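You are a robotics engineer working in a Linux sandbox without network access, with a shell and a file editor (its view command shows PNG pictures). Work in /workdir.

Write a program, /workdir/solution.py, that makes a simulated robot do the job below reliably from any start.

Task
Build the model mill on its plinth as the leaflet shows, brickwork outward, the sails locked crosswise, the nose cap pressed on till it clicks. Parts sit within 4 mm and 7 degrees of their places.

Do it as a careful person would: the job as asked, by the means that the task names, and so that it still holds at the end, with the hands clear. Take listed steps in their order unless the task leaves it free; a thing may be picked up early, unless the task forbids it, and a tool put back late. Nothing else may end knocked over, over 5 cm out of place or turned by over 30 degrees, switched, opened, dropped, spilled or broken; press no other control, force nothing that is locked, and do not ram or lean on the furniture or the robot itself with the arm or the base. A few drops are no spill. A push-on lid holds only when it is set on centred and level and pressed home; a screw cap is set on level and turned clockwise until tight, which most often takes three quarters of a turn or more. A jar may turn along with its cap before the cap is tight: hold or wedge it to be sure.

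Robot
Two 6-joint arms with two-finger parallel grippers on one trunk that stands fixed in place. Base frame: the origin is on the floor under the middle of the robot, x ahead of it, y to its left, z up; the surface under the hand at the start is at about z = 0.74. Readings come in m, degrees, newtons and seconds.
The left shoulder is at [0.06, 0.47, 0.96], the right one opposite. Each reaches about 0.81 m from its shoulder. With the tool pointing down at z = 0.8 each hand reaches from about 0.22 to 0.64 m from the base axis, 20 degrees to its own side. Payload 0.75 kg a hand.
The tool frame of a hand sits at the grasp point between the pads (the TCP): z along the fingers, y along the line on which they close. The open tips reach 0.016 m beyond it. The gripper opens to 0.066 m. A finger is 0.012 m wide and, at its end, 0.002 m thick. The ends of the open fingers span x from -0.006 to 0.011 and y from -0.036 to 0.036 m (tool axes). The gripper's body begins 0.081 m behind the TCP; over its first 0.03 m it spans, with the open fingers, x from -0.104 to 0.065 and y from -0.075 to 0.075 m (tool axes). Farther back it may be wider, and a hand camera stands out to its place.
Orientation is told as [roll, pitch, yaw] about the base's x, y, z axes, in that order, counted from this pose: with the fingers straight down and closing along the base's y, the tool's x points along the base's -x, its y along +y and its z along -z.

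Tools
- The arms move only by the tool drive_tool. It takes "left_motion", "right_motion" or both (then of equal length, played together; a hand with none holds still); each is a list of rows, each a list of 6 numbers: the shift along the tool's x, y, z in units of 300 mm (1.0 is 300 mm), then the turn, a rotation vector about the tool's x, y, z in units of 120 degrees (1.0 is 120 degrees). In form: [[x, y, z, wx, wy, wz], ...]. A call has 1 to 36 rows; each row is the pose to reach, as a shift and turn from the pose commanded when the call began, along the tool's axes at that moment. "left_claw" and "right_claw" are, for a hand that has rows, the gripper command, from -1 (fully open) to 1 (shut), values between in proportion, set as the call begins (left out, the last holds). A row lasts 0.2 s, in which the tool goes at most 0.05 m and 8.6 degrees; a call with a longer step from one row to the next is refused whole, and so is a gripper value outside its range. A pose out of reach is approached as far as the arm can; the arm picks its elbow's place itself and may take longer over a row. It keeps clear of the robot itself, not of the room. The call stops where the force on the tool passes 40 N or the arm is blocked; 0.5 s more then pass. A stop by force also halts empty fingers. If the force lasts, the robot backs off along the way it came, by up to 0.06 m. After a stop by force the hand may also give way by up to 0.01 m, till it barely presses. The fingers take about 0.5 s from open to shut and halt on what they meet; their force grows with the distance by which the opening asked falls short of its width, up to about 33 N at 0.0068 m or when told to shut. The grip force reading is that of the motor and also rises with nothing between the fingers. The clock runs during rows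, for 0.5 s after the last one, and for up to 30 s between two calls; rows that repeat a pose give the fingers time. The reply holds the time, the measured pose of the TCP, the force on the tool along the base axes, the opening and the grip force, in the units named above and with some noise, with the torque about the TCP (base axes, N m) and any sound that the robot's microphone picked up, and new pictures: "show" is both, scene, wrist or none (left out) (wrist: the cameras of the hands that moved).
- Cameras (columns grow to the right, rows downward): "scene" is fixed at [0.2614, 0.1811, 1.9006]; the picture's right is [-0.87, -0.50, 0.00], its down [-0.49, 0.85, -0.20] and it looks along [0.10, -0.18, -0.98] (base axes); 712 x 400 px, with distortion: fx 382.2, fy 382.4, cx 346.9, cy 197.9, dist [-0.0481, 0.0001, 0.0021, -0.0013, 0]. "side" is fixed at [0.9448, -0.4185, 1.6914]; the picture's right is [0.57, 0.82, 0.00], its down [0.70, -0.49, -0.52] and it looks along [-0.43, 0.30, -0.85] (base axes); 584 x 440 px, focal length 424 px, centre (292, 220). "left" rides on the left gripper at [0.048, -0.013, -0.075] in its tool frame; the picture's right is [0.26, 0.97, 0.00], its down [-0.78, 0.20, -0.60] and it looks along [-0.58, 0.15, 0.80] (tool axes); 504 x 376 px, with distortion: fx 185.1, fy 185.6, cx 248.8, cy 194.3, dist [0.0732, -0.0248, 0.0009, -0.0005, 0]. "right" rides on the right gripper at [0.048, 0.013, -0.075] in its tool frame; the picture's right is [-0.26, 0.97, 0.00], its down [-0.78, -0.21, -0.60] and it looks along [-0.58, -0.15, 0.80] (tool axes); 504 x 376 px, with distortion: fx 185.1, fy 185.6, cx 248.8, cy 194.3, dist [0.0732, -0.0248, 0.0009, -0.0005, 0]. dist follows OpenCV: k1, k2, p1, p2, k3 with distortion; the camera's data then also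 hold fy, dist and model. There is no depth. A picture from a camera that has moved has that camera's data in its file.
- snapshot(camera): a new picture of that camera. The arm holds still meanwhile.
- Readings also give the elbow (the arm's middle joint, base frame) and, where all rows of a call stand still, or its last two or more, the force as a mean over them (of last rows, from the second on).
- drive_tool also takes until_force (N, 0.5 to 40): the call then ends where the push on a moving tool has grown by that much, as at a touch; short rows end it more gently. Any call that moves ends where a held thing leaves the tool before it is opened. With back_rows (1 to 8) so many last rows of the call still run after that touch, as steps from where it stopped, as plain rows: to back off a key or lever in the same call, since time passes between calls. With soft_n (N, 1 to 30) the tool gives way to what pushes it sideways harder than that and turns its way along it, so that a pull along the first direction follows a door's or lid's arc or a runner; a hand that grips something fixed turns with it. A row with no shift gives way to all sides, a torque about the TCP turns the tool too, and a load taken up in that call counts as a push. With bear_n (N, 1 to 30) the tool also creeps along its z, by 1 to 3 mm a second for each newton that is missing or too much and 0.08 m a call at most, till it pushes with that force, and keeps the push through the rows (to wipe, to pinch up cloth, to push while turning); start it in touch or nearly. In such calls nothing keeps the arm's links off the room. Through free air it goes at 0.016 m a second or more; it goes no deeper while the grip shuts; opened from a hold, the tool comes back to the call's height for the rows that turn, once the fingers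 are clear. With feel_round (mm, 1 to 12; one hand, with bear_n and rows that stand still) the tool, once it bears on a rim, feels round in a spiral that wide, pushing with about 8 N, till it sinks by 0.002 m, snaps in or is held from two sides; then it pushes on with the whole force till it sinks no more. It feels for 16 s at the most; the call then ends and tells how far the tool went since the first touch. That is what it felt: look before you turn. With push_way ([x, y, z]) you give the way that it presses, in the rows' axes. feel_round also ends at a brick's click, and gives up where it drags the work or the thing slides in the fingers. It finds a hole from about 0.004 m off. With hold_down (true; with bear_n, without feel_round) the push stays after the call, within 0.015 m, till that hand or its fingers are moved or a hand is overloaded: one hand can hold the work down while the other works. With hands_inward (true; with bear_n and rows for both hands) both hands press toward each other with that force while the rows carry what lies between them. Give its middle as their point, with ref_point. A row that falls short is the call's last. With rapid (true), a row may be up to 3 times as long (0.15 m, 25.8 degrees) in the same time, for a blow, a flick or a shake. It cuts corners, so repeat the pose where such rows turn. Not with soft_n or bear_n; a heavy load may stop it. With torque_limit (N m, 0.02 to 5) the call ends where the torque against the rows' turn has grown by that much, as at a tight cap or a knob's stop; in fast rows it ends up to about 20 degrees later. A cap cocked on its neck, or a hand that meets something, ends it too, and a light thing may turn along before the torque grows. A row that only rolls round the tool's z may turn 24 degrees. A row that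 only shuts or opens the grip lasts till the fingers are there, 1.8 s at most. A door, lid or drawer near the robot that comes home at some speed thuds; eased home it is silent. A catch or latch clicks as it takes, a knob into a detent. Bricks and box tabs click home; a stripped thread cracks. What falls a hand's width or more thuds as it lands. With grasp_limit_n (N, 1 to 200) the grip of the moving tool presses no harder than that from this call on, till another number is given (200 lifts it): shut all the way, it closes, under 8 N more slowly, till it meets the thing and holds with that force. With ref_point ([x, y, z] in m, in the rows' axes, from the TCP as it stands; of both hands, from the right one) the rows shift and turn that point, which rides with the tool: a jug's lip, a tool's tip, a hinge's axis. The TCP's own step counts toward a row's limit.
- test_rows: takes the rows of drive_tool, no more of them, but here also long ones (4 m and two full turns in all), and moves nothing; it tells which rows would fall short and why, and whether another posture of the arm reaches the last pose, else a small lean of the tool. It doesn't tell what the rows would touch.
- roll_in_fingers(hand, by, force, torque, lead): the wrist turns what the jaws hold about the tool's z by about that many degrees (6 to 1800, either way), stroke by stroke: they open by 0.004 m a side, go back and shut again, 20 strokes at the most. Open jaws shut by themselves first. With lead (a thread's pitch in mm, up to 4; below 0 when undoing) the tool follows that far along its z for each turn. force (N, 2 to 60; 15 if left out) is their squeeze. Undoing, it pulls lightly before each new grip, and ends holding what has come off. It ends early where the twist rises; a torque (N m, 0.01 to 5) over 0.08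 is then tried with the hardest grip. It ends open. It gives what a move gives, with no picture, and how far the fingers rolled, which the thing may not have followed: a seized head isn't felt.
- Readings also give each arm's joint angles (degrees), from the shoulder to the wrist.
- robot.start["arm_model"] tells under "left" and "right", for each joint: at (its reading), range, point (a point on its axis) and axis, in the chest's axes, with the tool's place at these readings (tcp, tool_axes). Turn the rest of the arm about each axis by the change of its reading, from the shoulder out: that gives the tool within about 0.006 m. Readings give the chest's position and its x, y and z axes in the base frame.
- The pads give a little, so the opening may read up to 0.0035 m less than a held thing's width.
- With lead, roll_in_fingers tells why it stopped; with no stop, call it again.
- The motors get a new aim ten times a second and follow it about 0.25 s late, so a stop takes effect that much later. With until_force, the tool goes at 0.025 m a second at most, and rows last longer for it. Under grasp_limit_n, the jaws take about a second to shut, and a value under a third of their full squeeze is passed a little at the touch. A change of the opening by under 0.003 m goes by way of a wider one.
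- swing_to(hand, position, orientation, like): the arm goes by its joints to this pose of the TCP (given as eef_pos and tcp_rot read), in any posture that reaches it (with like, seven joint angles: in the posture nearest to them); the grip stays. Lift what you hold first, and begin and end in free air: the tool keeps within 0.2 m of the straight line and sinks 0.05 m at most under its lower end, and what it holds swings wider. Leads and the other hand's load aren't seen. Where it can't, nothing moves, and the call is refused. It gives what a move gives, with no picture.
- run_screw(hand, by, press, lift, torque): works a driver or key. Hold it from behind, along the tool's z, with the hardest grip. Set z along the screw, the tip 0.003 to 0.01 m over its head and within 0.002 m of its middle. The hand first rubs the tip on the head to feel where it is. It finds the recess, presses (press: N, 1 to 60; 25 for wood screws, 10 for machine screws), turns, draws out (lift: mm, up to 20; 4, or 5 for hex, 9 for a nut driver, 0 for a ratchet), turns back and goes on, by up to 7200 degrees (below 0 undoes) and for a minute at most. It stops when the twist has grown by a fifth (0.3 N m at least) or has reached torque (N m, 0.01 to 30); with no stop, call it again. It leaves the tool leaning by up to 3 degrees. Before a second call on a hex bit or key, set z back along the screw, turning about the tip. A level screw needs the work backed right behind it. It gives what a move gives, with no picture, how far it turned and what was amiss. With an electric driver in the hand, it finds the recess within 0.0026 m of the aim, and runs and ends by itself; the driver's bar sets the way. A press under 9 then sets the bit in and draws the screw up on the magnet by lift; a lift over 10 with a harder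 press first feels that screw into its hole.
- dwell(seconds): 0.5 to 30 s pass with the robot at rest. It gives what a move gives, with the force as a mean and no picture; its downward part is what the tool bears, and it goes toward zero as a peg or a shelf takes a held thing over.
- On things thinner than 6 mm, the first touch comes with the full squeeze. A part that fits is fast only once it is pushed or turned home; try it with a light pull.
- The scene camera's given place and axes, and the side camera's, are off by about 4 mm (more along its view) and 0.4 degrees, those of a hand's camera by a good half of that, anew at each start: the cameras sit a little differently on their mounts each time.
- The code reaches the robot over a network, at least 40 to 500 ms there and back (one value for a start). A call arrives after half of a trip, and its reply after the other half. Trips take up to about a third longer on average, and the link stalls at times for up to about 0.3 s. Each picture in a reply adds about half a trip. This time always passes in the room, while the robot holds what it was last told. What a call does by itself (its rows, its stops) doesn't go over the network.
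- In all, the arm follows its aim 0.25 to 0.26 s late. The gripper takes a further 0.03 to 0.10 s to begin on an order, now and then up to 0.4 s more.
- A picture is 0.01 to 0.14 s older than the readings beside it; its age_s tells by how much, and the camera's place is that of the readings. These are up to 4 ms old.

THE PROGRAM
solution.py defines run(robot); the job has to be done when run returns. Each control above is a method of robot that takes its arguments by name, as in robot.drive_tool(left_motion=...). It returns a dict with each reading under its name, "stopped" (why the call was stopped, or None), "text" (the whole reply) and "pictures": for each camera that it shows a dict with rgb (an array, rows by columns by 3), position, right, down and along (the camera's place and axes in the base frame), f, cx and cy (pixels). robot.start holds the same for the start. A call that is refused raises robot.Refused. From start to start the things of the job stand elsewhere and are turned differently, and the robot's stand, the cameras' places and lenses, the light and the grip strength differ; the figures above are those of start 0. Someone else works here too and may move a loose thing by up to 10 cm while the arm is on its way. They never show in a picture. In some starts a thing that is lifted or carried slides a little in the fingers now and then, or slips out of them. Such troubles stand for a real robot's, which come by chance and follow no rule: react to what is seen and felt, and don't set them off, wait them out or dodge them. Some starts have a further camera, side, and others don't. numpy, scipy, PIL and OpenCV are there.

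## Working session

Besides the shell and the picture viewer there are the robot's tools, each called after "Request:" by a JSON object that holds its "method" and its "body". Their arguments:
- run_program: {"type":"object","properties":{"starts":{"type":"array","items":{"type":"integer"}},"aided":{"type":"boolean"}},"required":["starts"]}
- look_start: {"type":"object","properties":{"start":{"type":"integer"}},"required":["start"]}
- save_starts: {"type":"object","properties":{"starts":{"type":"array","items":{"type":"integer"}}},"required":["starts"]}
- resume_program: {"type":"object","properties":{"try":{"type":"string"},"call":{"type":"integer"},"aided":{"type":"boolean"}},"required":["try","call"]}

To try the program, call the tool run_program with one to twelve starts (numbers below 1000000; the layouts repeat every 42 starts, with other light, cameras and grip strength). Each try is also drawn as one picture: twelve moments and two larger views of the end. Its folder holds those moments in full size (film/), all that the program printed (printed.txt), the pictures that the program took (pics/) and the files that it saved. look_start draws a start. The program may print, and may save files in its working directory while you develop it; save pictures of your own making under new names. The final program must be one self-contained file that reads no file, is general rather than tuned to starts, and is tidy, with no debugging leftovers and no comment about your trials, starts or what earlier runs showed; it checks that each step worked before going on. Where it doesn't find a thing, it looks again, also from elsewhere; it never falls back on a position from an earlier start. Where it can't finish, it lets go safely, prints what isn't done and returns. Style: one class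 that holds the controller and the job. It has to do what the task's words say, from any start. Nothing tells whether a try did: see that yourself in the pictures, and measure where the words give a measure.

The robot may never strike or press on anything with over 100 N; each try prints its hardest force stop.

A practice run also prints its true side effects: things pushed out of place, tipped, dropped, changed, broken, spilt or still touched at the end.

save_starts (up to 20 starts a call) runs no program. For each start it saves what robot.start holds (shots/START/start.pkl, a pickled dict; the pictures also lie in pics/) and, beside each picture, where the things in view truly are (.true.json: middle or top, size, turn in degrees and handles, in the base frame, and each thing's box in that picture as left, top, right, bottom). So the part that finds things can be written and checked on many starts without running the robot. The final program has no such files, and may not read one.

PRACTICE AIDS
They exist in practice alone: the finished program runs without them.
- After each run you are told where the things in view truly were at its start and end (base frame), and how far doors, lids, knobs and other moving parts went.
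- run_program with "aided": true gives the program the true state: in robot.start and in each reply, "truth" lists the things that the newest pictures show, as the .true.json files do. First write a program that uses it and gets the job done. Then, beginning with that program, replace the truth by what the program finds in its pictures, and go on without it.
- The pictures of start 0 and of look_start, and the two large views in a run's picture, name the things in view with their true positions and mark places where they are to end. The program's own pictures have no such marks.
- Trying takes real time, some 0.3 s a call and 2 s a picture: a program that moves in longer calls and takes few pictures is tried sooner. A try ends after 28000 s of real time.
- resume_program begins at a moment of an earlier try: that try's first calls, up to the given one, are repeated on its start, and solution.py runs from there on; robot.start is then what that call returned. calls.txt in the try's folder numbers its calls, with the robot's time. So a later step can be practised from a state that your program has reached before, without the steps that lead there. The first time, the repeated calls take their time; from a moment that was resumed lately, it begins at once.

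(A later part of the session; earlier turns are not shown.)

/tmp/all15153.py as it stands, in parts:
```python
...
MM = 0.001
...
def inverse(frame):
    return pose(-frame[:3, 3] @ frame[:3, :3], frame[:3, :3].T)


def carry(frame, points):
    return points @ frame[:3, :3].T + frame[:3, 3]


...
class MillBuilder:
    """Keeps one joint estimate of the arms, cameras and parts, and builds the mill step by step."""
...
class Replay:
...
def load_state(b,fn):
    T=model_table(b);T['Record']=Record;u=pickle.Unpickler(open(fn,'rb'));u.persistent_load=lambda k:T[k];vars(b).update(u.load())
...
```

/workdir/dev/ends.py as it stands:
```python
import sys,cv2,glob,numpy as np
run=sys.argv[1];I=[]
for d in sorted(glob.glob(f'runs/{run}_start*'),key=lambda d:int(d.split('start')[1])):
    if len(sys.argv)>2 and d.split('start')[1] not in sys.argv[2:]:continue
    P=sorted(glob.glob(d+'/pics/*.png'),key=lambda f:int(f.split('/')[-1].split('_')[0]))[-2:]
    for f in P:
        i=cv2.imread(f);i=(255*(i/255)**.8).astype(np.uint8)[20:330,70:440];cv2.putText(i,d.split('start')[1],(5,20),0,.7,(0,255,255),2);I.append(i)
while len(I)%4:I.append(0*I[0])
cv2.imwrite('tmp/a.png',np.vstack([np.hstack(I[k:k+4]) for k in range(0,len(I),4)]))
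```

Request:
{"method": "run_program", "body": {"starts": [169,175,179,181,188,189,192,194,198,200,203,208]}}

```text
start 169: the program ran to its end; ended at 1888 s after 915 calls; force stops 0; side effects: none; picture: runs/029_start169/film.png
truly, at the start (base frame, m): door wall middle [0.32, 0.265, 0.782], turned -30.0 degrees; window wall middle [0.32, 0.165, 0.782], turned -30.0 degrees; window wall middle [0.32, 0.215, 0.782], turned -30.0 degrees; window wall middle [0.32, 0.315, 0.782], turned -30.0 degrees; doorstep block middle [0.285, 0.093, 0.763], turned 158.0 degrees; gallery deck middle [0.463, 0.304, 0.768], turned 58.0 degrees; gallery railing middle [0.33, -0.255, 0.768], turned 0.0 degrees; gallery railing middle [0.33, -0.3, 0.768], turned 0.0 degrees; gallery railing middle [0.33, -0.345, 0.768], turned 0.0 degrees; gallery railing middle [0.33, -0.39, 0.768], turned 0.0 degrees; wide storey middle [0.54, 0.16, 0.778], turned -90.0 degrees; medium storey middle [0.558, -0.225, 0.778], turned 11.0 degrees; narrow storey middle [0.403, 0.125, 0.778], turned 82.0 degrees; mill head middle [0.459, -0.15, 0.767], turned -90.0 degrees; mill roof middle [0.56, 0.06, 0.771], turned 0.0 degrees; mill fantail middle [0.56, -0.045, 0.775], turned -90.0 degrees
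truly, at the end (base frame, m): window wall middle [0.435, 0.035, 0.786], turned 180.0 degrees; doorstep block middle [0.377, -0.005, 0.768], turned -91.0 degrees; gallery deck middle [0.438, -0.004, 0.826], turned 0.0 degrees; gallery railing middle [0.378, -0.004, 0.833], turned -90.0 degrees; gallery railing middle [0.438, -0.063, 0.833], turned 0.0 degrees; gallery railing middle [0.438, 0.054, 0.833], turned -180.0 degrees; gallery railing middle [0.496, -0.005, 0.833], turned -90.0 degrees; wide storey middle [0.438, -0.005, 0.853], turned -90.0 degrees; medium storey middle [0.438, -0.004, 0.89], turned 90.0 degrees; narrow storey middle [0.437, -0.004, 0.926], turned 91.0 degrees; mill head middle [0.431, -0.004, 0.952], turned -89.0 degrees; mill roof middle [0.437, -0.004, 0.976], turned 91.0 degrees; mill fantail middle [0.491, -0.003, 0.973], turned -179.0 degrees; thrust bead middle [0.403, -0.004, 0.957], turned 91.0 degrees; brown sail stock middle [0.386, -0.004, 0.957], turned 90.0 degrees; pale sail stock middle [0.373, -0.005, 0.957], turned -92.0 degrees
The mill is built.

start 175: the program ran to its end; ended at 1780 s after 1068 calls; force stops 0; side effects: none; picture: runs/029_start175/film.png
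truly, at the start (base frame, m): door wall middle [0.42, 0.265, 0.782], turned -30.0 degrees; window wall middle [0.42, 0.165, 0.782], turned -30.0 degrees; window wall middle [0.42, 0.215, 0.782], turned -30.0 degrees; window wall middle [0.42, 0.315, 0.782], turned -30.0 degrees; doorstep block middle [0.4, 0.446, 0.754], turned 15.0 degrees; gallery deck middle [0.675, 0.331, 0.768], turned 142.0 degrees; gallery railing middle [0.43, -0.255, 0.768], turned 0.0 degrees; gallery railing middle [0.43, -0.3, 0.768], turned 0.0 degrees; gallery railing middle [0.43, -0.345, 0.768], turned 0.0 degrees; gallery railing middle [0.43, -0.39, 0.768], turned 0.0 degrees; wide storey middle [0.624, 0.188, 0.778], turned 159.0 degrees; medium storey middle [0.356, -0.211, 0.778], turned -171.0 degrees; narrow storey middle [0.494, 0.24, 0.778], turned -103.0 degrees; mill head middle [0.559, -0.15, 0.767], turned -90.0 degrees; mill roof middle [0.518, 0.139, 0.77], turned 81.0 degrees; mill fantail middle [0.66, -0.045, 0.775], turned -90.0 degrees
truly, at the end (base frame, m): door wall middle [0.496, -0.005, 0.786], turned -90.0 degrees; window wall middle [0.535, -0.044, 0.786], turned 0.0 degrees; window wall middle [0.574, -0.005, 0.786], turned 90.0 degrees; window wall middle [0.535, 0.034, 0.786], turned 180.0 degrees; doorstep block middle [0.477, -0.005, 0.768], turned -90.0 degrees; gallery deck middle [0.536, -0.005, 0.826], turned 90.0 degrees; gallery railing middle [0.536, 0.054, 0.833], turned 0.0 degrees; gallery railing middle [0.594, -0.005, 0.833], turned 90.0 degrees; gallery railing middle [0.476, -0.005, 0.833], turned -90.0 degrees; gallery railing middle [0.536, -0.063, 0.833], turned 180.0 degrees; wide storey middle [0.536, -0.004, 0.852], turned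 180.0 degrees; medium storey middle [0.536, -0.004, 0.889], turned 90.0 degrees; narrow storey middle [0.536, -0.005, 0.926], turned -90.0 degrees; mill head middle [0.529, -0.005, 0.952], turned -90.0 degrees; mill roof middle [0.536, -0.005, 0.976], turned 90.0 degrees; mill fantail middle [0.59, -0.005, 0.972], turned 0.0 degrees
The mill is built.

start 179: the program ran to its end; ended at 1763 s after 1042 calls; force stops 0; side effects: none; picture: runs/029_start179/film.png
truly, at the start (base frame, m): door wall middle [0.37, 0.265, 0.782], turned -30.0 degrees; window wall middle [0.37, 0.165, 0.782], turned -30.0 degrees; window wall middle [0.37, 0.215, 0.782], turned -30.0 degrees; window wall middle [0.37, 0.315, 0.782], turned -30.0 degrees; doorstep block middle [0.399, 0.404, 0.762], turned -99.0 degrees; gallery deck middle [0.559, 0.351, 0.768], turned -107.0 degrees; gallery railing middle [0.38, -0.255, 0.768], turned 0.0 degrees; gallery railing middle [0.38, -0.3, 0.768], turned 0.0 degrees; gallery railing middle [0.38, -0.345, 0.768], turned 0.0 degrees; gallery railing middle [0.38, -0.39, 0.768], turned 0.0 degrees; wide storey middle [0.568, 0.212, 0.778], turned -21.0 degrees; medium storey middle [0.567, -0.221, 0.778], turned -99.0 degrees; narrow storey middle [0.472, 0.209, 0.778], turned -56.0 degrees; mill head middle [0.509, -0.15, 0.767], turned -90.0 degrees; mill roof middle [0.61, 0.06, 0.771], turned 0.0 degrees; mill fantail middle [0.61, -0.045, 0.775], turned -90.0 degrees
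truly, at the end (base frame, m): door wall middle [0.445, -0.004, 0.786], turned -90.0 degrees; window wall middle [0.523, -0.004, 0.786], turned 90.0 degrees; window wall middle [0.485, -0.043, 0.786], turned 0.0 degrees; window wall middle [0.484, 0.036, 0.787], turned -180.0 degrees; doorstep block middle [0.427, -0.005, 0.768], turned -90.0 degrees; gallery deck middle [0.484, -0.002, 0.826], turned -90.0 degrees; gallery railing middle [0.484, 0.057, 0.833], turned 0.0 degrees; gallery railing middle [0.543, -0.001, 0.833], turned -90.0 degrees; gallery railing middle [0.425, -0.002, 0.833], turned -89.0 degrees; gallery railing middle [0.485, -0.06, 0.833], turned -180.0 degrees; wide storey middle [0.484, -0.001, 0.853], turned 0.0 degrees; medium storey middle [0.485, -0.001, 0.89], turned 1.0 degrees; narrow storey middle [0.485, -0.001, 0.926], turned 1.0 degrees; mill head middle [0.479, -0.001, 0.952], turned -89.0 degrees; mill roof middle [0.485, -0.001, 0.976], turned 91.0 degrees; mill fantail middle [0.539, 0.0, 0.973], turned -179.0 degrees
The mill is built.

start 181: the program ran to its end; ended at 2024 s after 1204 calls; force stops 1, the hardest at 40 N; side effects: none; picture: runs/029_start181/film.png
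truly, at the start (base frame, m): door wall middle [0.42, 0.265, 0.782], turned -30.0 degrees; window wall middle [0.42, 0.165, 0.782], turned -30.0 degrees; window wall middle [0.42, 0.215, 0.782], turned -30.0 degrees; window wall middle [0.42, 0.315, 0.782], turned -30.0 degrees; doorstep block middle [0.449, 0.402, 0.763], turned -5.0 degrees; gallery deck middle [0.629, 0.323, 0.768], turned -128.0 degrees; gallery railing middle [0.43, -0.255, 0.768], turned 0.0 degrees; gallery railing middle [0.43, -0.3, 0.768], turned 0.0 degrees; gallery railing middle [0.43, -0.345, 0.768], turned 0.0 degrees; gallery railing middle [0.43, -0.39, 0.768], turned 0.0 degrees; wide storey middle [0.64, 0.16, 0.778], turned -90.0 degrees; medium storey middle [0.39, -0.018, 0.778], turned 38.0 degrees; narrow storey middle [0.441, 0.457, 0.767], turned 170.0 degrees; mill head middle [0.559, -0.15, 0.767], turned -90.0 degrees; mill roof middle [0.66, 0.06, 0.771], turned 0.0 degrees; mill fantail middle [0.66, -0.045, 0.775], turned -90.0 degrees
truly, at the end (base frame, m): door wall middle [0.496, -0.005, 0.786], turned -90.0 degrees; window wall middle [0.535, -0.044, 0.786], turned 0.0 degrees; window wall middle [0.535, 0.034, 0.786], turned -180.0 degrees; window wall middle [0.574, -0.005, 0.786], turned 90.0 degrees; doorstep block middle [0.477, -0.005, 0.768], turned -90.0 degrees; gallery deck middle [0.536, -0.005, 0.826], turned 90.0 degrees; gallery railing middle [0.477, -0.005, 0.833], turned -90.0 degrees; gallery railing middle [0.536, -0.063, 0.833], turned 180.0 degrees; gallery railing middle [0.536, 0.055, 0.833], turned -180.0 degrees; gallery railing middle [0.595, -0.004, 0.833], turned -90.0 degrees; wide storey middle [0.536, -0.005, 0.852], turned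 179.0 degrees; medium storey middle [0.536, -0.005, 0.889], turned -1.0 degrees; narrow storey middle [0.536, -0.005, 0.926], turned 0.0 degrees; mill head middle [0.53, -0.005, 0.952], turned -89.0 degrees; mill roof middle [0.536, -0.004, 0.976], turned -89.0 degrees; mill fantail middle [0.59, -0.004, 0.972], turned 1.0 degrees
The mill is built.

start 188: the program ran to its end; ended at 2310 s after 1318 calls; force stops 0; side effects: none; picture: runs/029_start188/film.png
truly, at the start (base frame, m): door wall middle [0.42, 0.265, 0.782], turned -30.0 degrees; window wall middle [0.42, 0.165, 0.782], turned -30.0 degrees; window wall middle [0.42, 0.215, 0.782], turned -30.0 degrees; window wall middle [0.42, 0.315, 0.782], turned -30.0 degrees; doorstep block middle [0.378, 0.373, 0.763], turned -15.0 degrees; gallery deck middle [0.633, 0.313, 0.768], turned 75.0 degrees; gallery railing middle [0.43, -0.255, 0.768], turned 0.0 degrees; gallery railing middle [0.43, -0.3, 0.768], turned 0.0 degrees; gallery railing middle [0.43, -0.345, 0.768], turned 0.0 degrees; gallery railing middle [0.43, -0.39, 0.768], turned 0.0 degrees; wide storey middle [0.548, 0.13, 0.778], turned 151.0 degrees; medium storey middle [0.361, -0.452, 0.773], turned -67.0 degrees; narrow storey middle [0.398, 0.013, 0.778], turned 118.0 degrees; mill head middle [0.559, -0.15, 0.767], turned -90.0 degrees; mill roof middle [0.66, 0.06, 0.771], turned 0.0 degrees; mill fantail middle [0.66, -0.045, 0.775], turned -90.0 degrees
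truly, at the end (base frame, m): door wall middle [0.496, -0.005, 0.786], turned -90.0 degrees; window wall middle [0.535, -0.044, 0.786], turned 0.0 degrees; window wall middle [0.535, 0.034, 0.786], turned -180.0 degrees; window wall middle [0.575, -0.005, 0.786], turned 90.0 degrees; doorstep block middle [0.478, -0.005, 0.768], turned -90.0 degrees; gallery deck middle [0.536, -0.005, 0.826], turned -90.0 degrees; gallery railing middle [0.477, -0.004, 0.833], turned -90.0 degrees; gallery railing middle [0.536, -0.064, 0.833], turned -180.0 degrees; gallery railing middle [0.536, 0.054, 0.833], turned 0.0 degrees; gallery railing middle [0.595, -0.004, 0.833], turned -90.0 degrees; wide storey middle [0.536, -0.004, 0.852], turned -180.0 degrees; medium storey middle [0.536, -0.004, 0.889], turned -180.0 degrees; narrow storey middle [0.536, -0.004, 0.926], turned -180.0 degrees; mill head middle [0.529, -0.004, 0.952], turned -89.0 degrees; mill roof middle [0.536, -0.004, 0.976], turned 91.0 degrees; mill fantail middle [0.59, -0.003, 0.972], turned 1.0 degrees
The mill is built.

start 189: the program ran to its end; ended at 2222 s after 1171 calls; force stops 0; side effects: none; picture: runs/029_start189/film.png
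truly, at the start (base frame, m): door wall middle [0.37, 0.365, 0.782], turned -30.0 degrees; window wall middle [0.37, 0.265, 0.782], turned -30.0 degrees; window wall middle [0.37, 0.315, 0.782], turned -30.0 degrees; window wall middle [0.37, 0.415, 0.782], turned -30.0 degrees; doorstep block middle [0.428, 0.212, 0.763], turned 87.0 degrees; gallery deck middle [0.653, 0.4, 0.766], turned 105.0 degrees; gallery railing middle [0.38, -0.155, 0.768], turned 0.0 degrees; gallery railing middle [0.38, -0.2, 0.768], turned 0.0 degrees; gallery railing middle [0.38, -0.245, 0.768], turned 0.0 degrees; gallery railing middle [0.38, -0.29, 0.768], turned 0.0 degrees; wide storey middle [0.59, 0.26, 0.778], turned -90.0 degrees; medium storey middle [0.315, -0.04, 0.778], turned 11.0 degrees; narrow storey middle [0.494, 0.283, 0.778], turned 138.0 degrees; mill head middle [0.509, -0.05, 0.767], turned -90.0 degrees; mill roof middle [0.61, 0.16, 0.771], turned 0.0 degrees; mill fantail middle [0.61, 0.055, 0.775], turned -90.0 degrees
truly, at the end (base frame, m): door wall middle [0.446, 0.096, 0.786], turned -90.0 degrees; window wall middle [0.525, 0.096, 0.787], turned 90.0 degrees; window wall middle [0.485, 0.057, 0.786], turned 0.0 degrees; window wall middle [0.485, 0.135, 0.786], turned 180.0 degrees; doorstep block middle [0.427, 0.096, 0.768], turned -90.0 degrees; gallery deck middle [0.487, 0.096, 0.826], turned 0.0 degrees; gallery railing middle [0.488, 0.155, 0.833], turned 0.0 degrees; gallery railing middle [0.546, 0.096, 0.833], turned -90.0 degrees; gallery railing middle [0.487, 0.037, 0.833], turned 0.0 degrees; gallery railing middle [0.429, 0.096, 0.833], turned -90.0 degrees; wide storey middle [0.487, 0.096, 0.853], turned 180.0 degrees;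 medium storey middle [0.487, 0.096, 0.89], turned -1.0 degrees; narrow storey middle [0.487, 0.096, 0.926], turned -91.0 degrees; mill head middle [0.48, 0.096, 0.952], turned -91.0 degrees; mill roof middle [0.487, 0.096, 0.976], turned 90.0 degrees; mill fantail middle [0.54, 0.095, 0.973], turned 180.0 degrees
The mill is built.

start 192: the program ran to its end; ended at 1742 s after 1023 calls; force stops 0; side effects: none; picture: runs/029_start192/film.png
truly, at the start (base frame, m): door wall middle [0.37, 0.265, 0.782], turned -30.0 degrees; window wall middle [0.37, 0.165, 0.782], turned -30.0 degrees; window wall middle [0.37, 0.215, 0.782], turned -30.0 degrees; window wall middle [0.37, 0.315, 0.782], turned -30.0 degrees; doorstep block middle [0.638, 0.338, 0.763], turned 43.0 degrees; gallery deck middle [0.5, 0.393, 0.768], turned -89.0 degrees; gallery railing middle [0.38, -0.255, 0.768], turned 0.0 degrees; gallery railing middle [0.38, -0.3, 0.768], turned 0.0 degrees; gallery railing middle [0.38, -0.345, 0.768], turned 0.0 degrees; gallery railing middle [0.38, -0.39, 0.768], turned 0.0 degrees; wide storey middle [0.59, 0.16, 0.778], turned -90.0 degrees; medium storey middle [0.375, -0.132, 0.778], turned -73.0 degrees; narrow storey middle [0.541, 0.266, 0.778], turned 45.0 degrees; mill head middle [0.509, -0.15, 0.767], turned -90.0 degrees; mill roof middle [0.453, 0.247, 0.77], turned 36.0 degrees; mill fantail middle [0.61, -0.045, 0.775], turned -90.0 degrees
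truly, at the end (base frame, m): door wall middle [0.446, -0.005, 0.786], turned -90.0 degrees; window wall middle [0.485, -0.044, 0.786], turned 0.0 degrees; window wall middle [0.485, 0.034, 0.786], turned -180.0 degrees; window wall middle [0.524, -0.005, 0.786], turned 91.0 degrees; doorstep block middle [0.427, -0.005, 0.768], turned -90.0 degrees; gallery deck middle [0.485, -0.005, 0.826], turned 1.0 degrees; gallery railing middle [0.544, -0.003, 0.833], turned -89.0 degrees; gallery railing middle [0.485, 0.054, 0.833], turned 1.0 degrees; gallery railing middle [0.426, -0.005, 0.833], turned -89.0 degrees; gallery railing middle [0.486, -0.063, 0.833], turned -179.0 degrees; wide storey middle [0.485, -0.004, 0.852], turned -180.0 degrees; medium storey middle [0.485, -0.004, 0.889], turned -90.0 degrees; narrow storey middle [0.485, -0.004, 0.926], turned -90.0 degrees; mill head middle [0.478, -0.004, 0.952], turned -90.0 degrees; mill roof middle [0.484, -0.004, 0.976], turned 90.0 degrees; mill fantail middle [0.539, -0.004, 0.972], turned 180.0 degrees
The mill is built.

start 194: the program ran to its end; ended at 1937 s after 1209 calls; force stops 0; side effects: none; picture: runs/029_start194/film.png
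truly, at the start (base frame, m): door wall middle [0.42, 0.265, 0.782], turned -30.0 degrees; window wall middle [0.42, 0.165, 0.782], turned -30.0 degrees; window wall middle [0.42, 0.215, 0.782], turned -30.0 degrees; window wall middle [0.42, 0.315, 0.782], turned -30.0 degrees; doorstep block middle [0.363, 0.443, 0.752], turned 51.0 degrees; gallery deck middle [0.645, 0.314, 0.768], turned 98.0 degrees; gallery railing middle [0.43, -0.255, 0.768], turned 0.0 degrees; gallery railing middle [0.43, -0.3, 0.768], turned 0.0 degrees; gallery railing middle [0.43, -0.345, 0.768], turned 0.0 degrees; gallery railing middle [0.43, -0.39, 0.768], turned 0.0 degrees; wide storey middle [0.616, 0.159, 0.778], turned 89.0 degrees; medium storey middle [0.485, -0.211, 0.778], turned 175.0 degrees; narrow storey middle [0.405, -0.065, 0.778], turned 81.0 degrees; mill head middle [0.559, -0.15, 0.767], turned -90.0 degrees; mill roof middle [0.66, 0.06, 0.771], turned 0.0 degrees; mill fantail middle [0.66, -0.045, 0.775], turned -90.0 degrees
truly, at the end (base frame, m): door wall middle [0.496, -0.005, 0.786], turned -90.0 degrees; window wall middle [0.534, 0.035, 0.786], turned -180.0 degrees; window wall middle [0.575, -0.004, 0.787], turned 90.0 degrees; window wall middle [0.535, -0.044, 0.786], turned 0.0 degrees; doorstep block middle [0.477, -0.005, 0.768], turned -90.0 degrees; gallery deck middle [0.537, -0.005, 0.826], turned -180.0 degrees; gallery railing middle [0.478, -0.005, 0.833], turned 90.0 degrees; gallery railing middle [0.537, -0.063, 0.833], turned -180.0 degrees; gallery railing middle [0.536, 0.054, 0.833], turned 1.0 degrees; gallery railing middle [0.596, -0.004, 0.833], turned -90.0 degrees; wide storey middle [0.537, -0.005, 0.852], turned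 90.0 degrees; medium storey middle [0.537, -0.005, 0.889], turned 90.0 degrees; narrow storey middle [0.538, -0.004, 0.926], turned 0.0 degrees; mill head middle [0.531, -0.004, 0.952], turned -90.0 degrees; mill roof middle [0.538, -0.004, 0.976], turned -90.0 degrees; mill fantail middle [0.592, -0.005, 0.973], turned -180.0 degrees
The mill is built.

start 198: the program ran to its end; ended at 2193 s after 1294 calls; force stops 0; side effects: none; picture: runs/029_start198/film.png
truly, at the start (base frame, m): door wall middle [0.42, 0.265, 0.782], turned -30.0 degrees; window wall middle [0.42, 0.165, 0.782], turned -30.0 degrees; window wall middle [0.42, 0.215, 0.782], turned -30.0 degrees; window wall middle [0.42, 0.315, 0.782], turned -30.0 degrees; doorstep block middle [0.495, 0.271, 0.763], turned 150.0 degrees; gallery deck middle [0.627, 0.336, 0.768], turned 44.0 degrees; gallery railing middle [0.43, -0.255, 0.768], turned 0.0 degrees; gallery railing middle [0.43, -0.3, 0.768], turned 0.0 degrees; gallery railing middle [0.43, -0.345, 0.768], turned 0.0 degrees; gallery railing middle [0.43, -0.39, 0.768], turned 0.0 degrees; wide storey middle [0.64, 0.16, 0.778], turned -90.0 degrees; medium storey middle [0.518, -0.46, 0.767], turned -13.0 degrees; narrow storey middle [0.554, 0.132, 0.778], turned 119.0 degrees; mill head middle [0.559, -0.15, 0.767], turned -90.0 degrees; mill roof middle [0.66, 0.06, 0.771], turned 0.0 degrees; mill fantail middle [0.66, -0.045, 0.775], turned -90.0 degrees
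truly, at the end (base frame, m): door wall middle [0.496, -0.005, 0.786], turned -90.0 degrees; window wall middle [0.535, -0.044, 0.786], turned 0.0 degrees; window wall middle [0.535, 0.034, 0.787], turned -180.0 degrees; window wall middle [0.575, -0.005, 0.787], turned 90.0 degrees; doorstep block middle [0.477, -0.005, 0.768], turned -90.0 degrees; gallery deck middle [0.538, -0.005, 0.826], turned 0.0 degrees; gallery railing middle [0.479, -0.005, 0.833], turned -90.0 degrees; gallery railing middle [0.597, -0.005, 0.833], turned 90.0 degrees; gallery railing middle [0.538, -0.064, 0.833], turned -179.0 degrees; gallery railing middle [0.537, 0.054, 0.833], turned 0.0 degrees; wide storey middle [0.538, -0.005, 0.853], turned -91.0 degrees; medium storey middle [0.538, -0.005, 0.89], turned 179.0 degrees; narrow storey middle [0.538, -0.005, 0.927], turned -180.0 degrees; mill head middle [0.532, -0.005, 0.952], turned -89.0 degrees; mill roof middle [0.538, -0.005, 0.976], turned -89.0 degrees; mill fantail middle [0.592, -0.004, 0.973], turned 1.0 degrees
The mill is built.

start 200: the program ran to its end; ended at 2062 s after 1260 calls; force stops 0; side effects: none; picture: runs/029_start200/film.png
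truly, at the start (base frame, m): door wall middle [0.42, 0.265, 0.782], turned -30.0 degrees; window wall middle [0.42, 0.165, 0.782], turned -30.0 degrees; window wall middle [0.42, 0.215, 0.782], turned -30.0 degrees; window wall middle [0.42, 0.315, 0.782], turned -30.0 degrees; doorstep block middle [0.56, 0.427, 0.752], turned 131.0 degrees; gallery deck middle [0.6, 0.295, 0.768], turned -90.0 degrees; gallery railing middle [0.43, -0.255, 0.768], turned 0.0 degrees; gallery railing middle [0.43, -0.3, 0.768], turned 0.0 degrees; gallery railing middle [0.43, -0.345, 0.768], turned 0.0 degrees; gallery railing middle [0.43, -0.39, 0.768], turned 0.0 degrees; wide storey middle [0.625, 0.143, 0.778], turned 1.0 degrees; medium storey middle [0.363, -0.024, 0.778], turned -3.0 degrees; narrow storey middle [0.554, 0.188, 0.778], turned 99.0 degrees; mill head middle [0.559, -0.15, 0.767], turned -90.0 degrees; mill roof middle [0.711, 0.247, 0.759], turned -94.0 degrees; mill fantail middle [0.66, -0.045, 0.775], turned -90.0 degrees
truly, at the end (base frame, m): door wall middle [0.496, -0.005, 0.786], turned -90.0 degrees; window wall middle [0.535, 0.034, 0.786], turned -180.0 degrees; window wall middle [0.575, -0.005, 0.787], turned 90.0 degrees; window wall middle [0.536, -0.044, 0.786], turned 0.0 degrees; doorstep block middle [0.477, -0.005, 0.768], turned -90.0 degrees; gallery deck middle [0.538, -0.006, 0.826], turned -90.0 degrees; gallery railing middle [0.479, -0.006, 0.833], turned -90.0 degrees; gallery railing middle [0.538, -0.064, 0.833], turned -180.0 degrees; gallery railing middle [0.538, 0.053, 0.833], turned 0.0 degrees; gallery railing middle [0.597, -0.005, 0.833], turned -90.0 degrees; wide storey middle [0.538, -0.005, 0.853], turned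 -90.0 degrees; medium storey middle [0.538, -0.005, 0.89], turned 0.0 degrees; narrow storey middle [0.538, -0.005, 0.927], turned 90.0 degrees; mill head middle [0.532, -0.005, 0.952], turned -90.0 degrees; mill roof middle [0.538, -0.005, 0.977], turned -89.0 degrees; mill fantail middle [0.593, -0.004, 0.973], turned 0.0 degrees
The mill is built.

start 203: the program ran to its end; ended at 1771 s after 1032 calls; force stops 0; side effects: none; picture: runs/029_start203/film.png
truly, at the start (base frame, m): door wall middle [0.37, 0.315, 0.782], turned -30.0 degrees; window wall middle [0.37, 0.215, 0.782], turned -30.0 degrees; window wall middle [0.37, 0.265, 0.782], turned -30.0 degrees; window wall middle [0.37, 0.365, 0.782], turned -30.0 degrees; doorstep block middle [0.325, 0.508, 0.752], turned 91.0 degrees; gallery deck middle [0.501, 0.384, 0.768], turned -71.0 degrees; gallery railing middle [0.38, -0.205, 0.768], turned 0.0 degrees; gallery railing middle [0.38, -0.25, 0.768], turned 0.0 degrees; gallery railing middle [0.38, -0.295, 0.768], turned 0.0 degrees; gallery railing middle [0.38, -0.34, 0.768], turned 0.0 degrees; wide storey middle [0.344, 0.132, 0.778], turned -37.0 degrees; medium storey middle [0.374, -0.151, 0.778], turned 164.0 degrees; narrow storey middle [0.461, 0.178, 0.778], turned 57.0 degrees; mill head middle [0.509, -0.1, 0.767], turned -90.0 degrees; mill roof middle [0.672, 0.331, 0.759], turned -122.0 degrees; mill fantail middle [0.61, 0.005, 0.775], turned -90.0 degrees
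truly, at the end (base frame, m): door wall middle [0.446, 0.045, 0.786], turned -90.0 degrees; window wall middle [0.485, 0.006, 0.786], turned 0.0 degrees; window wall middle [0.524, 0.045, 0.786], turned 90.0 degrees; window wall middle [0.485, 0.084, 0.786], turned 180.0 degrees; doorstep block middle [0.427, 0.045, 0.768], turned -90.0 degrees; gallery deck middle [0.486, 0.045, 0.826], turned 0.0 degrees; gallery railing middle [0.486, 0.104, 0.833], turned 0.0 degrees; gallery railing middle [0.427, 0.045, 0.833], turned -90.0 degrees; gallery railing middle [0.486, -0.014, 0.833], turned 180.0 degrees; gallery railing middle [0.545, 0.045, 0.833], turned -90.0 degrees; wide storey middle [0.486, 0.045, 0.852], turned -180.0 degrees; medium storey middle [0.487, 0.046, 0.889], turned 91.0 degrees; narrow storey middle [0.486, 0.045, 0.926], turned 0.0 degrees; mill head middle [0.48, 0.045, 0.952], turned -90.0 degrees; mill roof middle [0.486, 0.045, 0.976], turned 91.0 degrees; mill fantail middle [0.54, 0.045, 0.973], turned 0.0 degrees
The mill is built.

start 208: the program ran to its end; ended at 2448 s after 1349 calls; force stops 0; side effects: none; picture: runs/029_start208/film.png
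truly, at the start (base frame, m): door wall middle [0.42, 0.265, 0.782], turned -30.0 degrees; window wall middle [0.42, 0.165, 0.782], turned -30.0 degrees; window wall middle [0.42, 0.215, 0.782], turned -30.0 degrees; window wall middle [0.42, 0.315, 0.782], turned -30.0 degrees; doorstep block middle [0.333, 0.356, 0.751], turned -67.0 degrees; gallery deck middle [0.562, 0.34, 0.768], turned 124.0 degrees; gallery railing middle [0.43, -0.255, 0.768], turned 0.0 degrees; gallery railing middle [0.43, -0.3, 0.768], turned 0.0 degrees; gallery railing middle [0.43, -0.345, 0.768], turned 0.0 degrees; gallery railing middle [0.43, -0.39, 0.768], turned 0.0 degrees; wide storey middle [0.627, 0.122, 0.778], turned 152.0 degrees; medium storey middle [0.657, -0.357, 0.778], turned 159.0 degrees; narrow storey middle [0.54, 0.16, 0.778], turned -90.0 degrees; mill head middle [0.559, -0.15, 0.767], turned -90.0 degrees; mill roof middle [0.728, -0.271, 0.759], turned -108.0 degrees; mill fantail middle [0.66, -0.045, 0.775], turned -90.0 degrees
truly, at the end (base frame, m): door wall middle [0.496, -0.005, 0.786], turned -90.0 degrees; window wall middle [0.535, -0.044, 0.786], turned 0.0 degrees; window wall middle [0.575, -0.005, 0.787], turned 90.0 degrees; window wall middle [0.535, 0.034, 0.786], turned 180.0 degrees; doorstep block middle [0.477, -0.005, 0.768], turned -90.0 degrees; gallery deck middle [0.537, -0.005, 0.826], turned 0.0 degrees; gallery railing middle [0.478, -0.005, 0.833], turned -90.0 degrees; gallery railing middle [0.537, -0.064, 0.833], turned 180.0 degrees; gallery railing middle [0.596, -0.005, 0.833], turned -90.0 degrees; gallery railing middle [0.537, 0.054, 0.833], turned 0.0 degrees; wide storey middle [0.537, -0.005, 0.852],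 turned 180.0 degrees; medium storey middle [0.538, -0.004, 0.889], turned 180.0 degrees; narrow storey middle [0.538, -0.004, 0.926], turned -91.0 degrees; mill head middle [0.531, -0.004, 0.952], turned -90.0 degrees; mill roof middle [0.537, -0.004, 0.976], turned -90.0 degrees; mill fantail middle [0.591, -0.004, 0.973], turned 1.0 degrees
The mill is built.
```

```bash
cd /workdir && python3 dev/ends.py 029 && for s in runs/029_start*; do echo "== $s"; grep -E "TROUBLE|END|SOUND" $s/log.txt | cut -c1-170; done
```

```text
== runs/029_start169
   SOUND 900 heard: snap
[915 t1888 c166] END 20 nose cap 266
== runs/029_start175
[306 t534 c108] TROUBLE the doorstep is not where the hand is add/fetch/pick_up/take/take/close_on
   SOUND 1052 heard: snap
[1068 t1780 c224] END 20 nose cap 258
== runs/029_start179
[285 t485 c98] TROUBLE no grasp was found for the doorstep add/fetch/pick_up
   SOUND 981 heard: snap
[981 t1656 c233] TROUBLE stopped in row 6 (left hand): the arm was blocked; the commanded pose is now the measured one add/fit/fit/click/squeeze/check_move
[1042 t1763 c240] END 20 nose cap 283
== runs/029_start181
[245 t438 c91] TROUBLE the right window wall does not sit in its place add/fit/fit
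[509 t891 c135] TROUBLE the back railing does not go in add/fit/fit/pass_gate
[552 t967 c145] TROUBLE stopped in row 5 (right hand): the force on the tool passed its limit at 40 N (the readings are from after the stop); the commanded pose is now th
   SOUND 1189 heard: snap
[1204 t2024 c253] END 20 nose cap 273
== runs/029_start188
[269 t523 c98] TROUBLE the door wall has swung in the fingers add/fit/fit/pass_gate/line_up/review
   SOUND 1260 heard: snap
[1272 t2224 c231] TROUBLE the nose cap does not sit in its place add/fit/fit
[1318 t2310 c238] END 20 nose cap 276
== runs/029_start189
[862 t1642 c170] TROUBLE the ring does not go home add/fit/fit/press_home
[898 t1700 c178] TROUBLE the ring does not go home add/fit/fit/press_home
[1053 t1966 c202] TROUBLE the light sail does not sit in its place add/fit/fit
[1061 t1990 c215] TROUBLE the right arm has no free way add/fetch/pick_up/take/take/close_on/make_room/go_home/travel
   SOUND 1152 heard: snap
[1164 t2198 c234] TROUBLE the nose cap does not sit in its place add/fit/fit
[1171 t2222 c236] END 20 nose cap 271
== runs/029_start192
[221 t387 c61] TROUBLE the door wall does not sit in its place add/fit/fit
[801 t1379 c136] TROUBLE the ring does not go home add/fit/fit/press_home
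   SOUND 1007 heard: snap
[1023 t1742 c175] END 20 nose cap 261
== runs/029_start194
[409 t676 c102] TROUBLE the deck left the left hand add/fit/fit/travel/take_route/follow/send/check_move
   SOUND 1194 heard: snap
[1209 t1937 c230] END 20 nose cap 273
== runs/029_start198
[449 t794 c130] TROUBLE the back railing does not sit in its place add/fit/fit
[1107 t1857 c228] TROUBLE the light sail does not go home add/fit/fit/press_home
[1174 t1955 c243] TROUBLE the light sail does not go home add/fit/fit/press_home
[1214 t2038 c253] TROUBLE the light sail does not sit in its place add/fit/fit
   SOUND 1276 heard: snap
[1288 t2171 c269] TROUBLE the nose cap does not sit in its place add/fit/fit
[1294 t2193 c271] END 20 nose cap 301
== runs/029_start200
[294 t532 c127] TROUBLE the door wall does not sit in its place add/fit/fit
[1020 t1714 c247] TROUBLE the ring does not go home add/fit/fit/press_home
[1067 t1768 c258] TROUBLE the ring does not sit in its place add/fit/fit
   SOUND 1244 heard: snap
[1260 t2062 c291] END 20 nose cap 276
== runs/029_start203
   SOUND 1017 heard: snap
[1032 t1771 c193] END 20 nose cap 276
== runs/029_start208
[311 t608 c102] TROUBLE the door wall does not sit in its place add/fit/fit
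[576 t1096 c143] TROUBLE the left railing is not where the hand is add/fetch/change_grasp/change_grasp/take/take/close_on
[583 t1109 c144] TROUBLE the right arm does not reach that far add/fit/fit/pass_gate/line_up/settle/glide/follow
[593 t1134 c145] TROUBLE the left railing is not where the hand is add/fetch/change_grasp/change_grasp/take/take/close_on
[680 t1291 c151] TROUBLE the back railing does not go in add/fit/fit/pass_gate
[701 t1330 c152] TROUBLE the left railing is not where the hand is add/fetch/change_grasp/change_grasp/take/take/close_on
[1254 t2279 c233] TROUBLE the light sail does not go home add/fit/fit/press_home
   SOUND 1334 heard: snap
[1349 t2448 c251] END 20 nose cap 267
```

View /workdir/tmp/a.png

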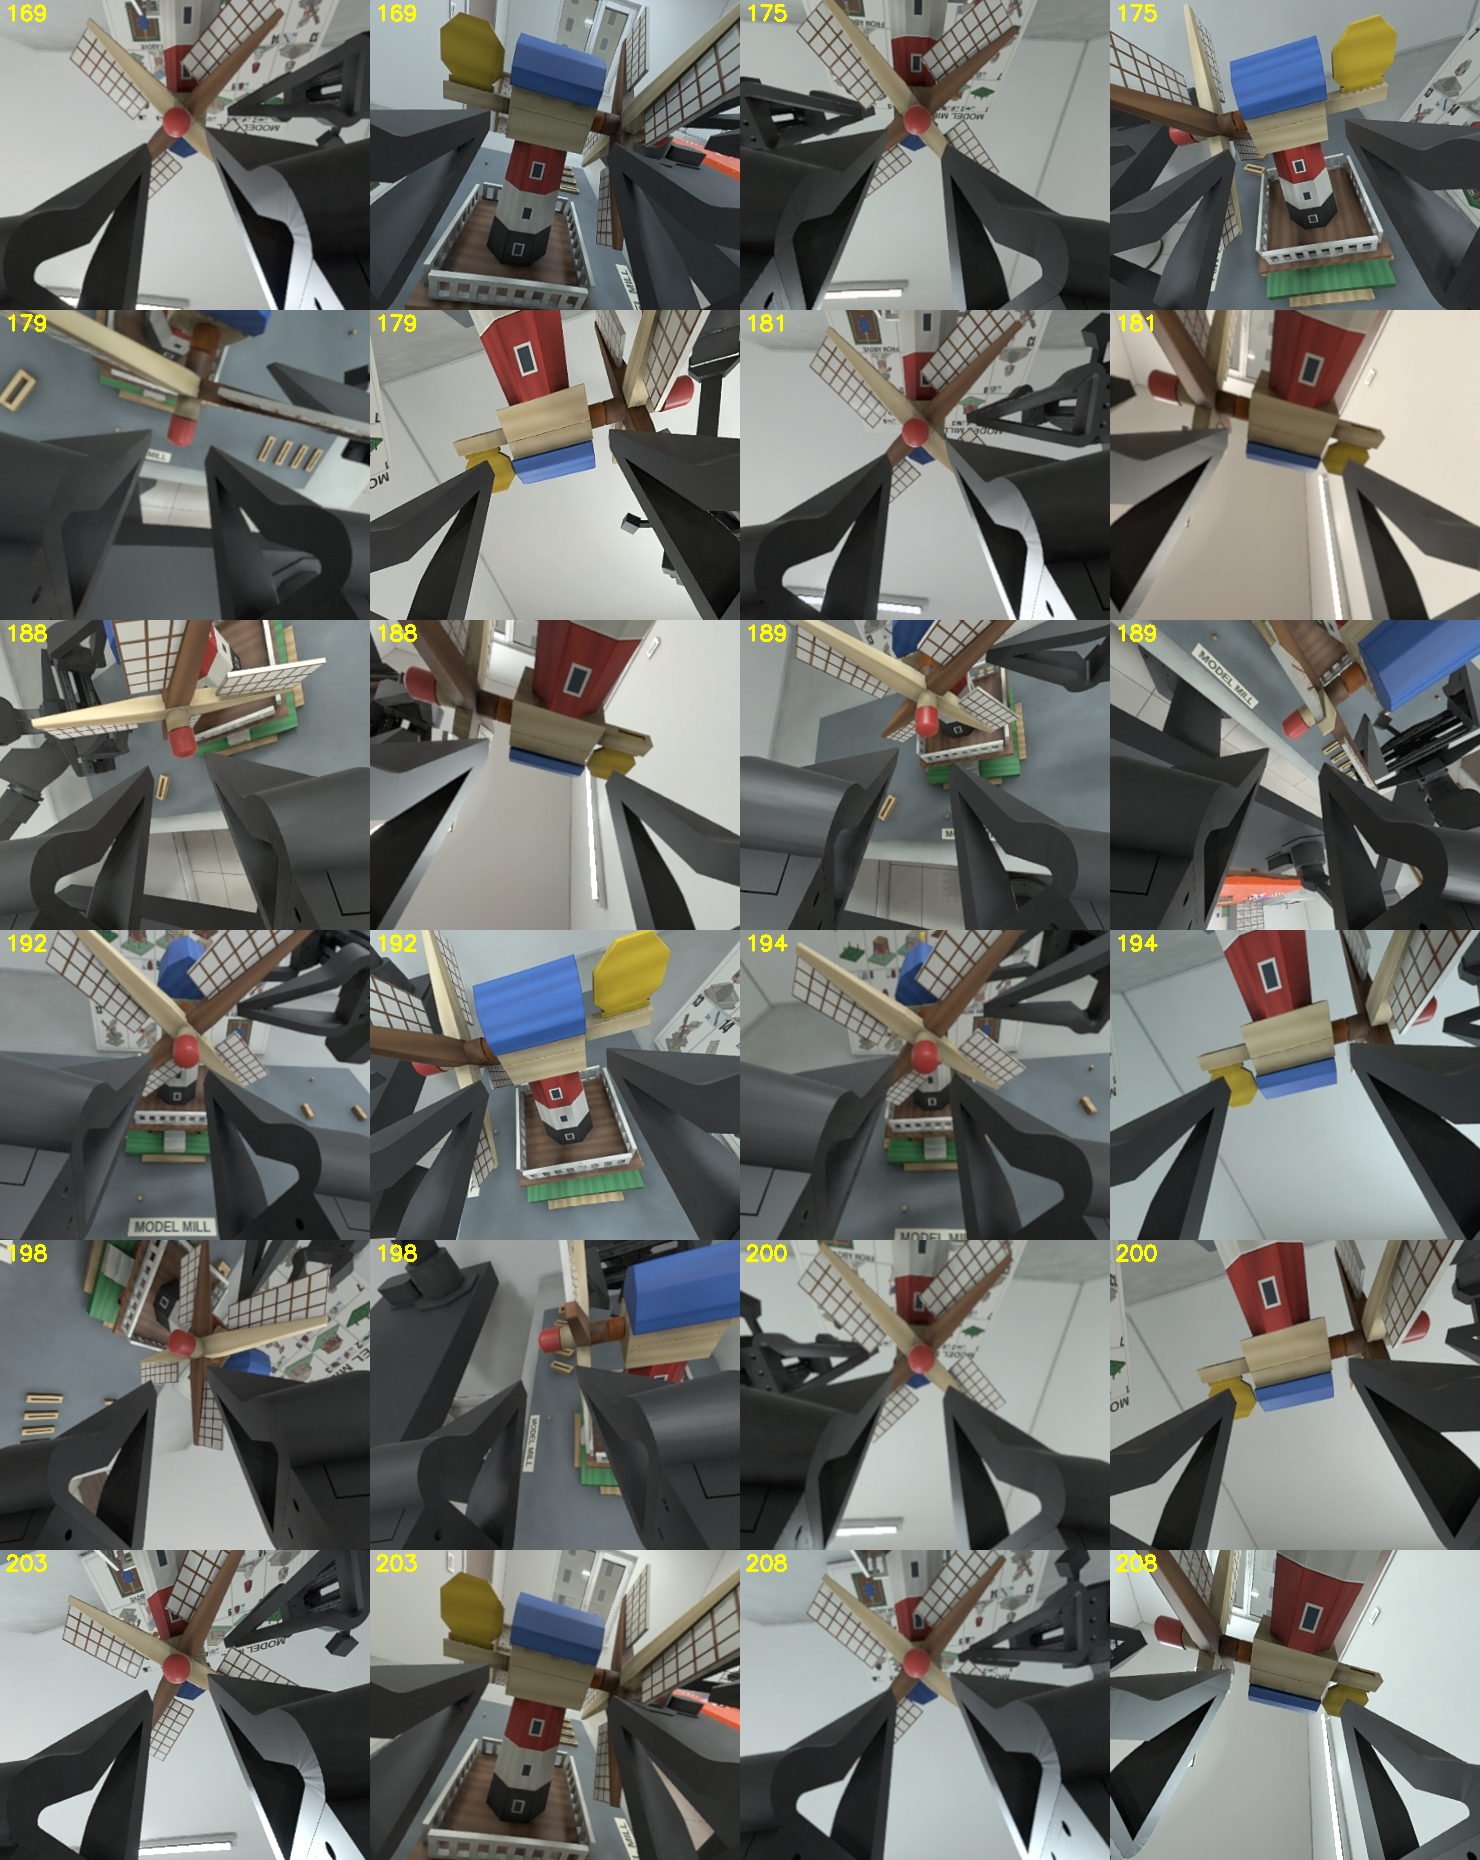

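```bash
cd /workdir && cat tmp/pm.py; grep -n "def drawn_place" -A8 src/*.py; grep -n "def seat" -A12 src/h_plan.py; cat > tmp/lean.py <<'E'
import sys,glob,re;sys.path.insert(0,'dev')
from off import *
for d in sorted(glob.glob('runs/%s_start*'%sys.argv[1])):
    b=MillBuilder(Replay(d,0))
    out=[]
    for f in sorted(glob.glob(d+'/state*.pkl')):
        load_state(b,f)
        if 'deck' in b.built:
            last=list(b.built)[-1]
            o=(inverse(b.plinth.value)@b.built['deck'].value)[:3,3]
            o=b.built['deck'].value[:3,3]-carry(b.plinth.value,Z*o[2])
            s='%s:%.1f,%.1f'%(last[:6],o[0]/MM,o[1]/MM)
            if out and out[-1].split(':')[0]==last[:6]: out[-1]=s
            else: out.append(s)
    print(d[5:],' '.join(out))
E
python3 tmp/lean.py 029
```

```text
import sys,glob,re;sys.path.insert(0,'dev')
from off import *
for d in sys.argv[1:]:
    d='runs/'+d.replace('_','_start');b=MillBuilder(Replay(d,0));last=np.zeros(6)
    for f in sorted(glob.glob(d+'/state*.pkl')):
        load_state(b,f);t=mmdeg(twist_between(b.mat.value@PLINTH_ON_MAT,b.plinth.value))
        if np.abs(t-last).max()>1:print(f[5:],t);last=t
src/h_plan.py:14:    def drawn_place(self, step):
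src/h_plan.py-15-        """Where the leaflet has the step's part, whatever play there is in the parts below."""
src/h_plan.py-16-        return (self.plinth.value if step.base == "plinth" else self.drawn_place(self.step_named(step.base))) @ step.seat
src/h_plan.py-17-
src/h_plan.py-18-    def depth_in(self, step, thing):
src/h_plan.py-19-        """How far the thing has entered the step's seat; nought if it is elsewhere."""
src/h_plan.py-20-        x, y, z = carry(inverse(self.seat(step)), self.middle(thing)) - thing.model.centre
src/h_plan.py-21-        return max(thing.model.entry - z, 0) * (np.hypot(x, y) < 6 * MM and z > -5 * MM)
src/h_plan.py-22-
6:    def seat(self, step):
7-        """Where the step's part belongs; the light sail goes crosswise to the dark one, however that has turned."""
8-        base = self.where(self.built[step.base]) if step.base in self.built else self.seat(self.step_named(step.base))
9-        seat = base @ step.seat
10-        if step.name == "light sail" and "dark sail" in self.built:
11-            return frames_of(seat[:3, 3], -self.built["dark sail"].value[:3, 0], seat[:3, 2])
12-        return seat
13-
14-    def drawn_place(self, step):
15-        """Where the leaflet has the step's part, whatever play there is in the parts below."""
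16-        return (self.plinth.value if step.base == "plinth" else self.drawn_place(self.step_named(step.base))) @ step.seat
17-
18-    def depth_in(self, step, thing):
--
56:    def seating_costs(self, arm, step, thing, tools, widths):
57-        """The cost of seating the thing with these grasps; it is higher where a small slip would put the seat out of reach."""
58-        seat = self.seat(step)
59-        tools, way = seat @ thing.model.likenesses[:, None] @ tools, seat[:3, 2] * (thing.model.entry + HOVER)
60-        slipped = self.postures(arm, np.array([tools @ place(z=3) @ swung(turn) for turn in (-4, 4)]))
61-        return self.reach_costs(arm, thing, tools, widths, way) + 1.5 * np.isinf(posture_cost(slipped)).sum(0)
62-
63-    def costs_to_go(self, step, thing, changes, parking=False):
64-        """For each arm and grasp, the cost of seating the thing with at most so many changes of grasp."""
65-        model, grasps = thing.model, grasps_of(thing.model)
66-        costs = np.array([self.seating_costs(arm, step, thing, grasps.tools, grasps.widths).min(0) for arm in self.arms])
67-        costs += grasps.costs
68-        if changes and grasps.passing is None:
029_start169 deck:-0.6,-0.1 back r:0.6,0.2 left r:0.2,1.7 right :0.2,1.8 front :0.5,1.0 wide s:1.0,0.2 medium:0.7,0.2 narrow:1.0,0.3 head:0.4,-0.1 fantai:-0.5,-0.2 roof:0.8,0.3 ring:0.1,0.6 dark s:1.3,-0.1 light :2.4,-0.2
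029_start175 deck:0.6,-0.8 back r:0.9,1.0 left r:0.9,0.0 right :0.9,0.4 front :0.8,0.6 wide s:0.4,0.2 medium:0.5,0.4 narrow:0.6,0.1 head:0.7,0.5 fantai:0.7,0.2 roof:0.7,-0.1 ring:0.6,-0.1 dark s:1.3,0.3 light :1.1,0.3
029_start179 deck:-0.3,-0.7 back r:-0.3,-0.0 left r:1.6,-0.0 right :1.1,0.7 front :0.5,0.8 wide s:-1.2,0.0 medium:-0.9,1.0 narrow:-0.6,0.6 head:-0.7,0.8 fantai:-0.7,0.8 roof:-0.5,0.3 ring:-0.1,1.2 dark s:0.2,0.6 light :-0.2,0.7
029_start181 deck:-0.2,-0.7 back r:-0.4,0.2 left r:0.3,0.5 right :0.7,1.4 front :0.5,0.9 wide s:-0.2,0.2 medium:-0.4,0.1 narrow:-0.5,0.4 head:-0.4,0.4 fantai:-0.2,0.3 roof:-0.1,-0.3 ring:0.3,1.1 dark s:1.0,0.5 light :2.0,1.5
029_start188 deck:1.4,0.2 back r:2.5,-0.6 left r:1.5,-0.9 right :0.5,1.0 front :1.5,0.7 wide s:2.0,-0.2 medium:1.2,-1.6 narrow:0.9,-0.9 head:0.9,-1.3 fantai:0.6,-1.0 roof:0.6,-1.0 ring:0.9,-0.7 dark s:1.9,-0.3 light :2.3,0.3
029_start189 deck:-1.6,0.2 back r:0.9,0.9 left r:0.0,0.7 right :0.2,0.7 front :0.9,0.7 wide s:0.5,0.6 medium:0.4,0.0 narrow:-0.1,-0.3 head:-0.2,-0.4 fantai:0.5,-0.9 roof:2.5,-0.4 ring:2.2,-0.3 dark s:2.7,0.7 light :2.6,0.6
029_start192 deck:-0.2,0.1 back r:-0.6,0.3 left r:0.1,-0.6 right :-0.5,0.5 front :0.4,0.3 wide s:0.5,0.1 medium:0.4,0.6 narrow:0.9,-0.0 head:0.4,1.0 fantai:0.2,1.1 roof:0.8,0.7 ring:-0.8,0.4 dark s:0.5,0.5 light :1.0,-0.9
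029_start194 deck:0.7,-0.2 back r:1.2,-0.3 left r:0.6,-0.6 right :-0.3,0.1 front :1.0,-0.0 wide s:1.7,1.0 medium:1.0,0.0 narrow:1.0,-0.2 head:1.0,0.3 fantai:0.8,0.2 roof:0.9,-0.6 ring:1.3,-0.6 dark s:1.7,0.3 light :2.6,-0.3
029_start198 deck:-0.8,0.6 back r:0.5,-0.2 left r:0.4,-1.1 right :-0.0,-1.0 front :0.1,-0.1 wide s:0.2,0.3 medium:0.6,-0.5 narrow:0.6,-0.4 head:0.8,-0.6 fantai:0.2,-0.5 roof:0.4,-0.4 ring:0.3,-0.6 dark s:2.7,-0.1 light :2.7,-0.4
029_start200 deck:1.5,-0.5 back r:1.0,0.1 left r:0.9,-0.8 right :0.2,-1.2 front :0.3,0.0 wide s:0.3,-0.7 medium:0.5,-1.5 narrow:0.4,-1.2 head:0.2,-1.1 fantai:0.2,-1.3 roof:0.8,-0.7 ring:1.0,-0.3 dark s:0.3,0.1 light :-1.8,4.4
029_start203 deck:0.7,-0.3 back r:1.7,0.1 left r:1.3,0.2 right :1.0,0.2 front :0.4,-0.0 wide s:1.9,-0.8 medium:1.7,0.2 narrow:1.1,0.4 head:1.3,0.5 fantai:0.4,0.7 roof:0.9,0.4 ring:1.2,0.6 dark s:1.2,0.5 light :1.1,0.5
029_start208 deck:-0.8,-0.6 back r:0.6,-1.0 left r:0.5,-0.4 right :-0.5,-1.4 front :1.3,-0.3 wide s:1.3,-0.0 medium:1.4,-0.3 narrow:0.7,-0.7 head:-0.9,-0.1 fantai:-1.2,-0.8 roof:0.3,-0.8 ring:1.0,0.1 dark s:1.7,0.0 light :2.0,-0.1
```

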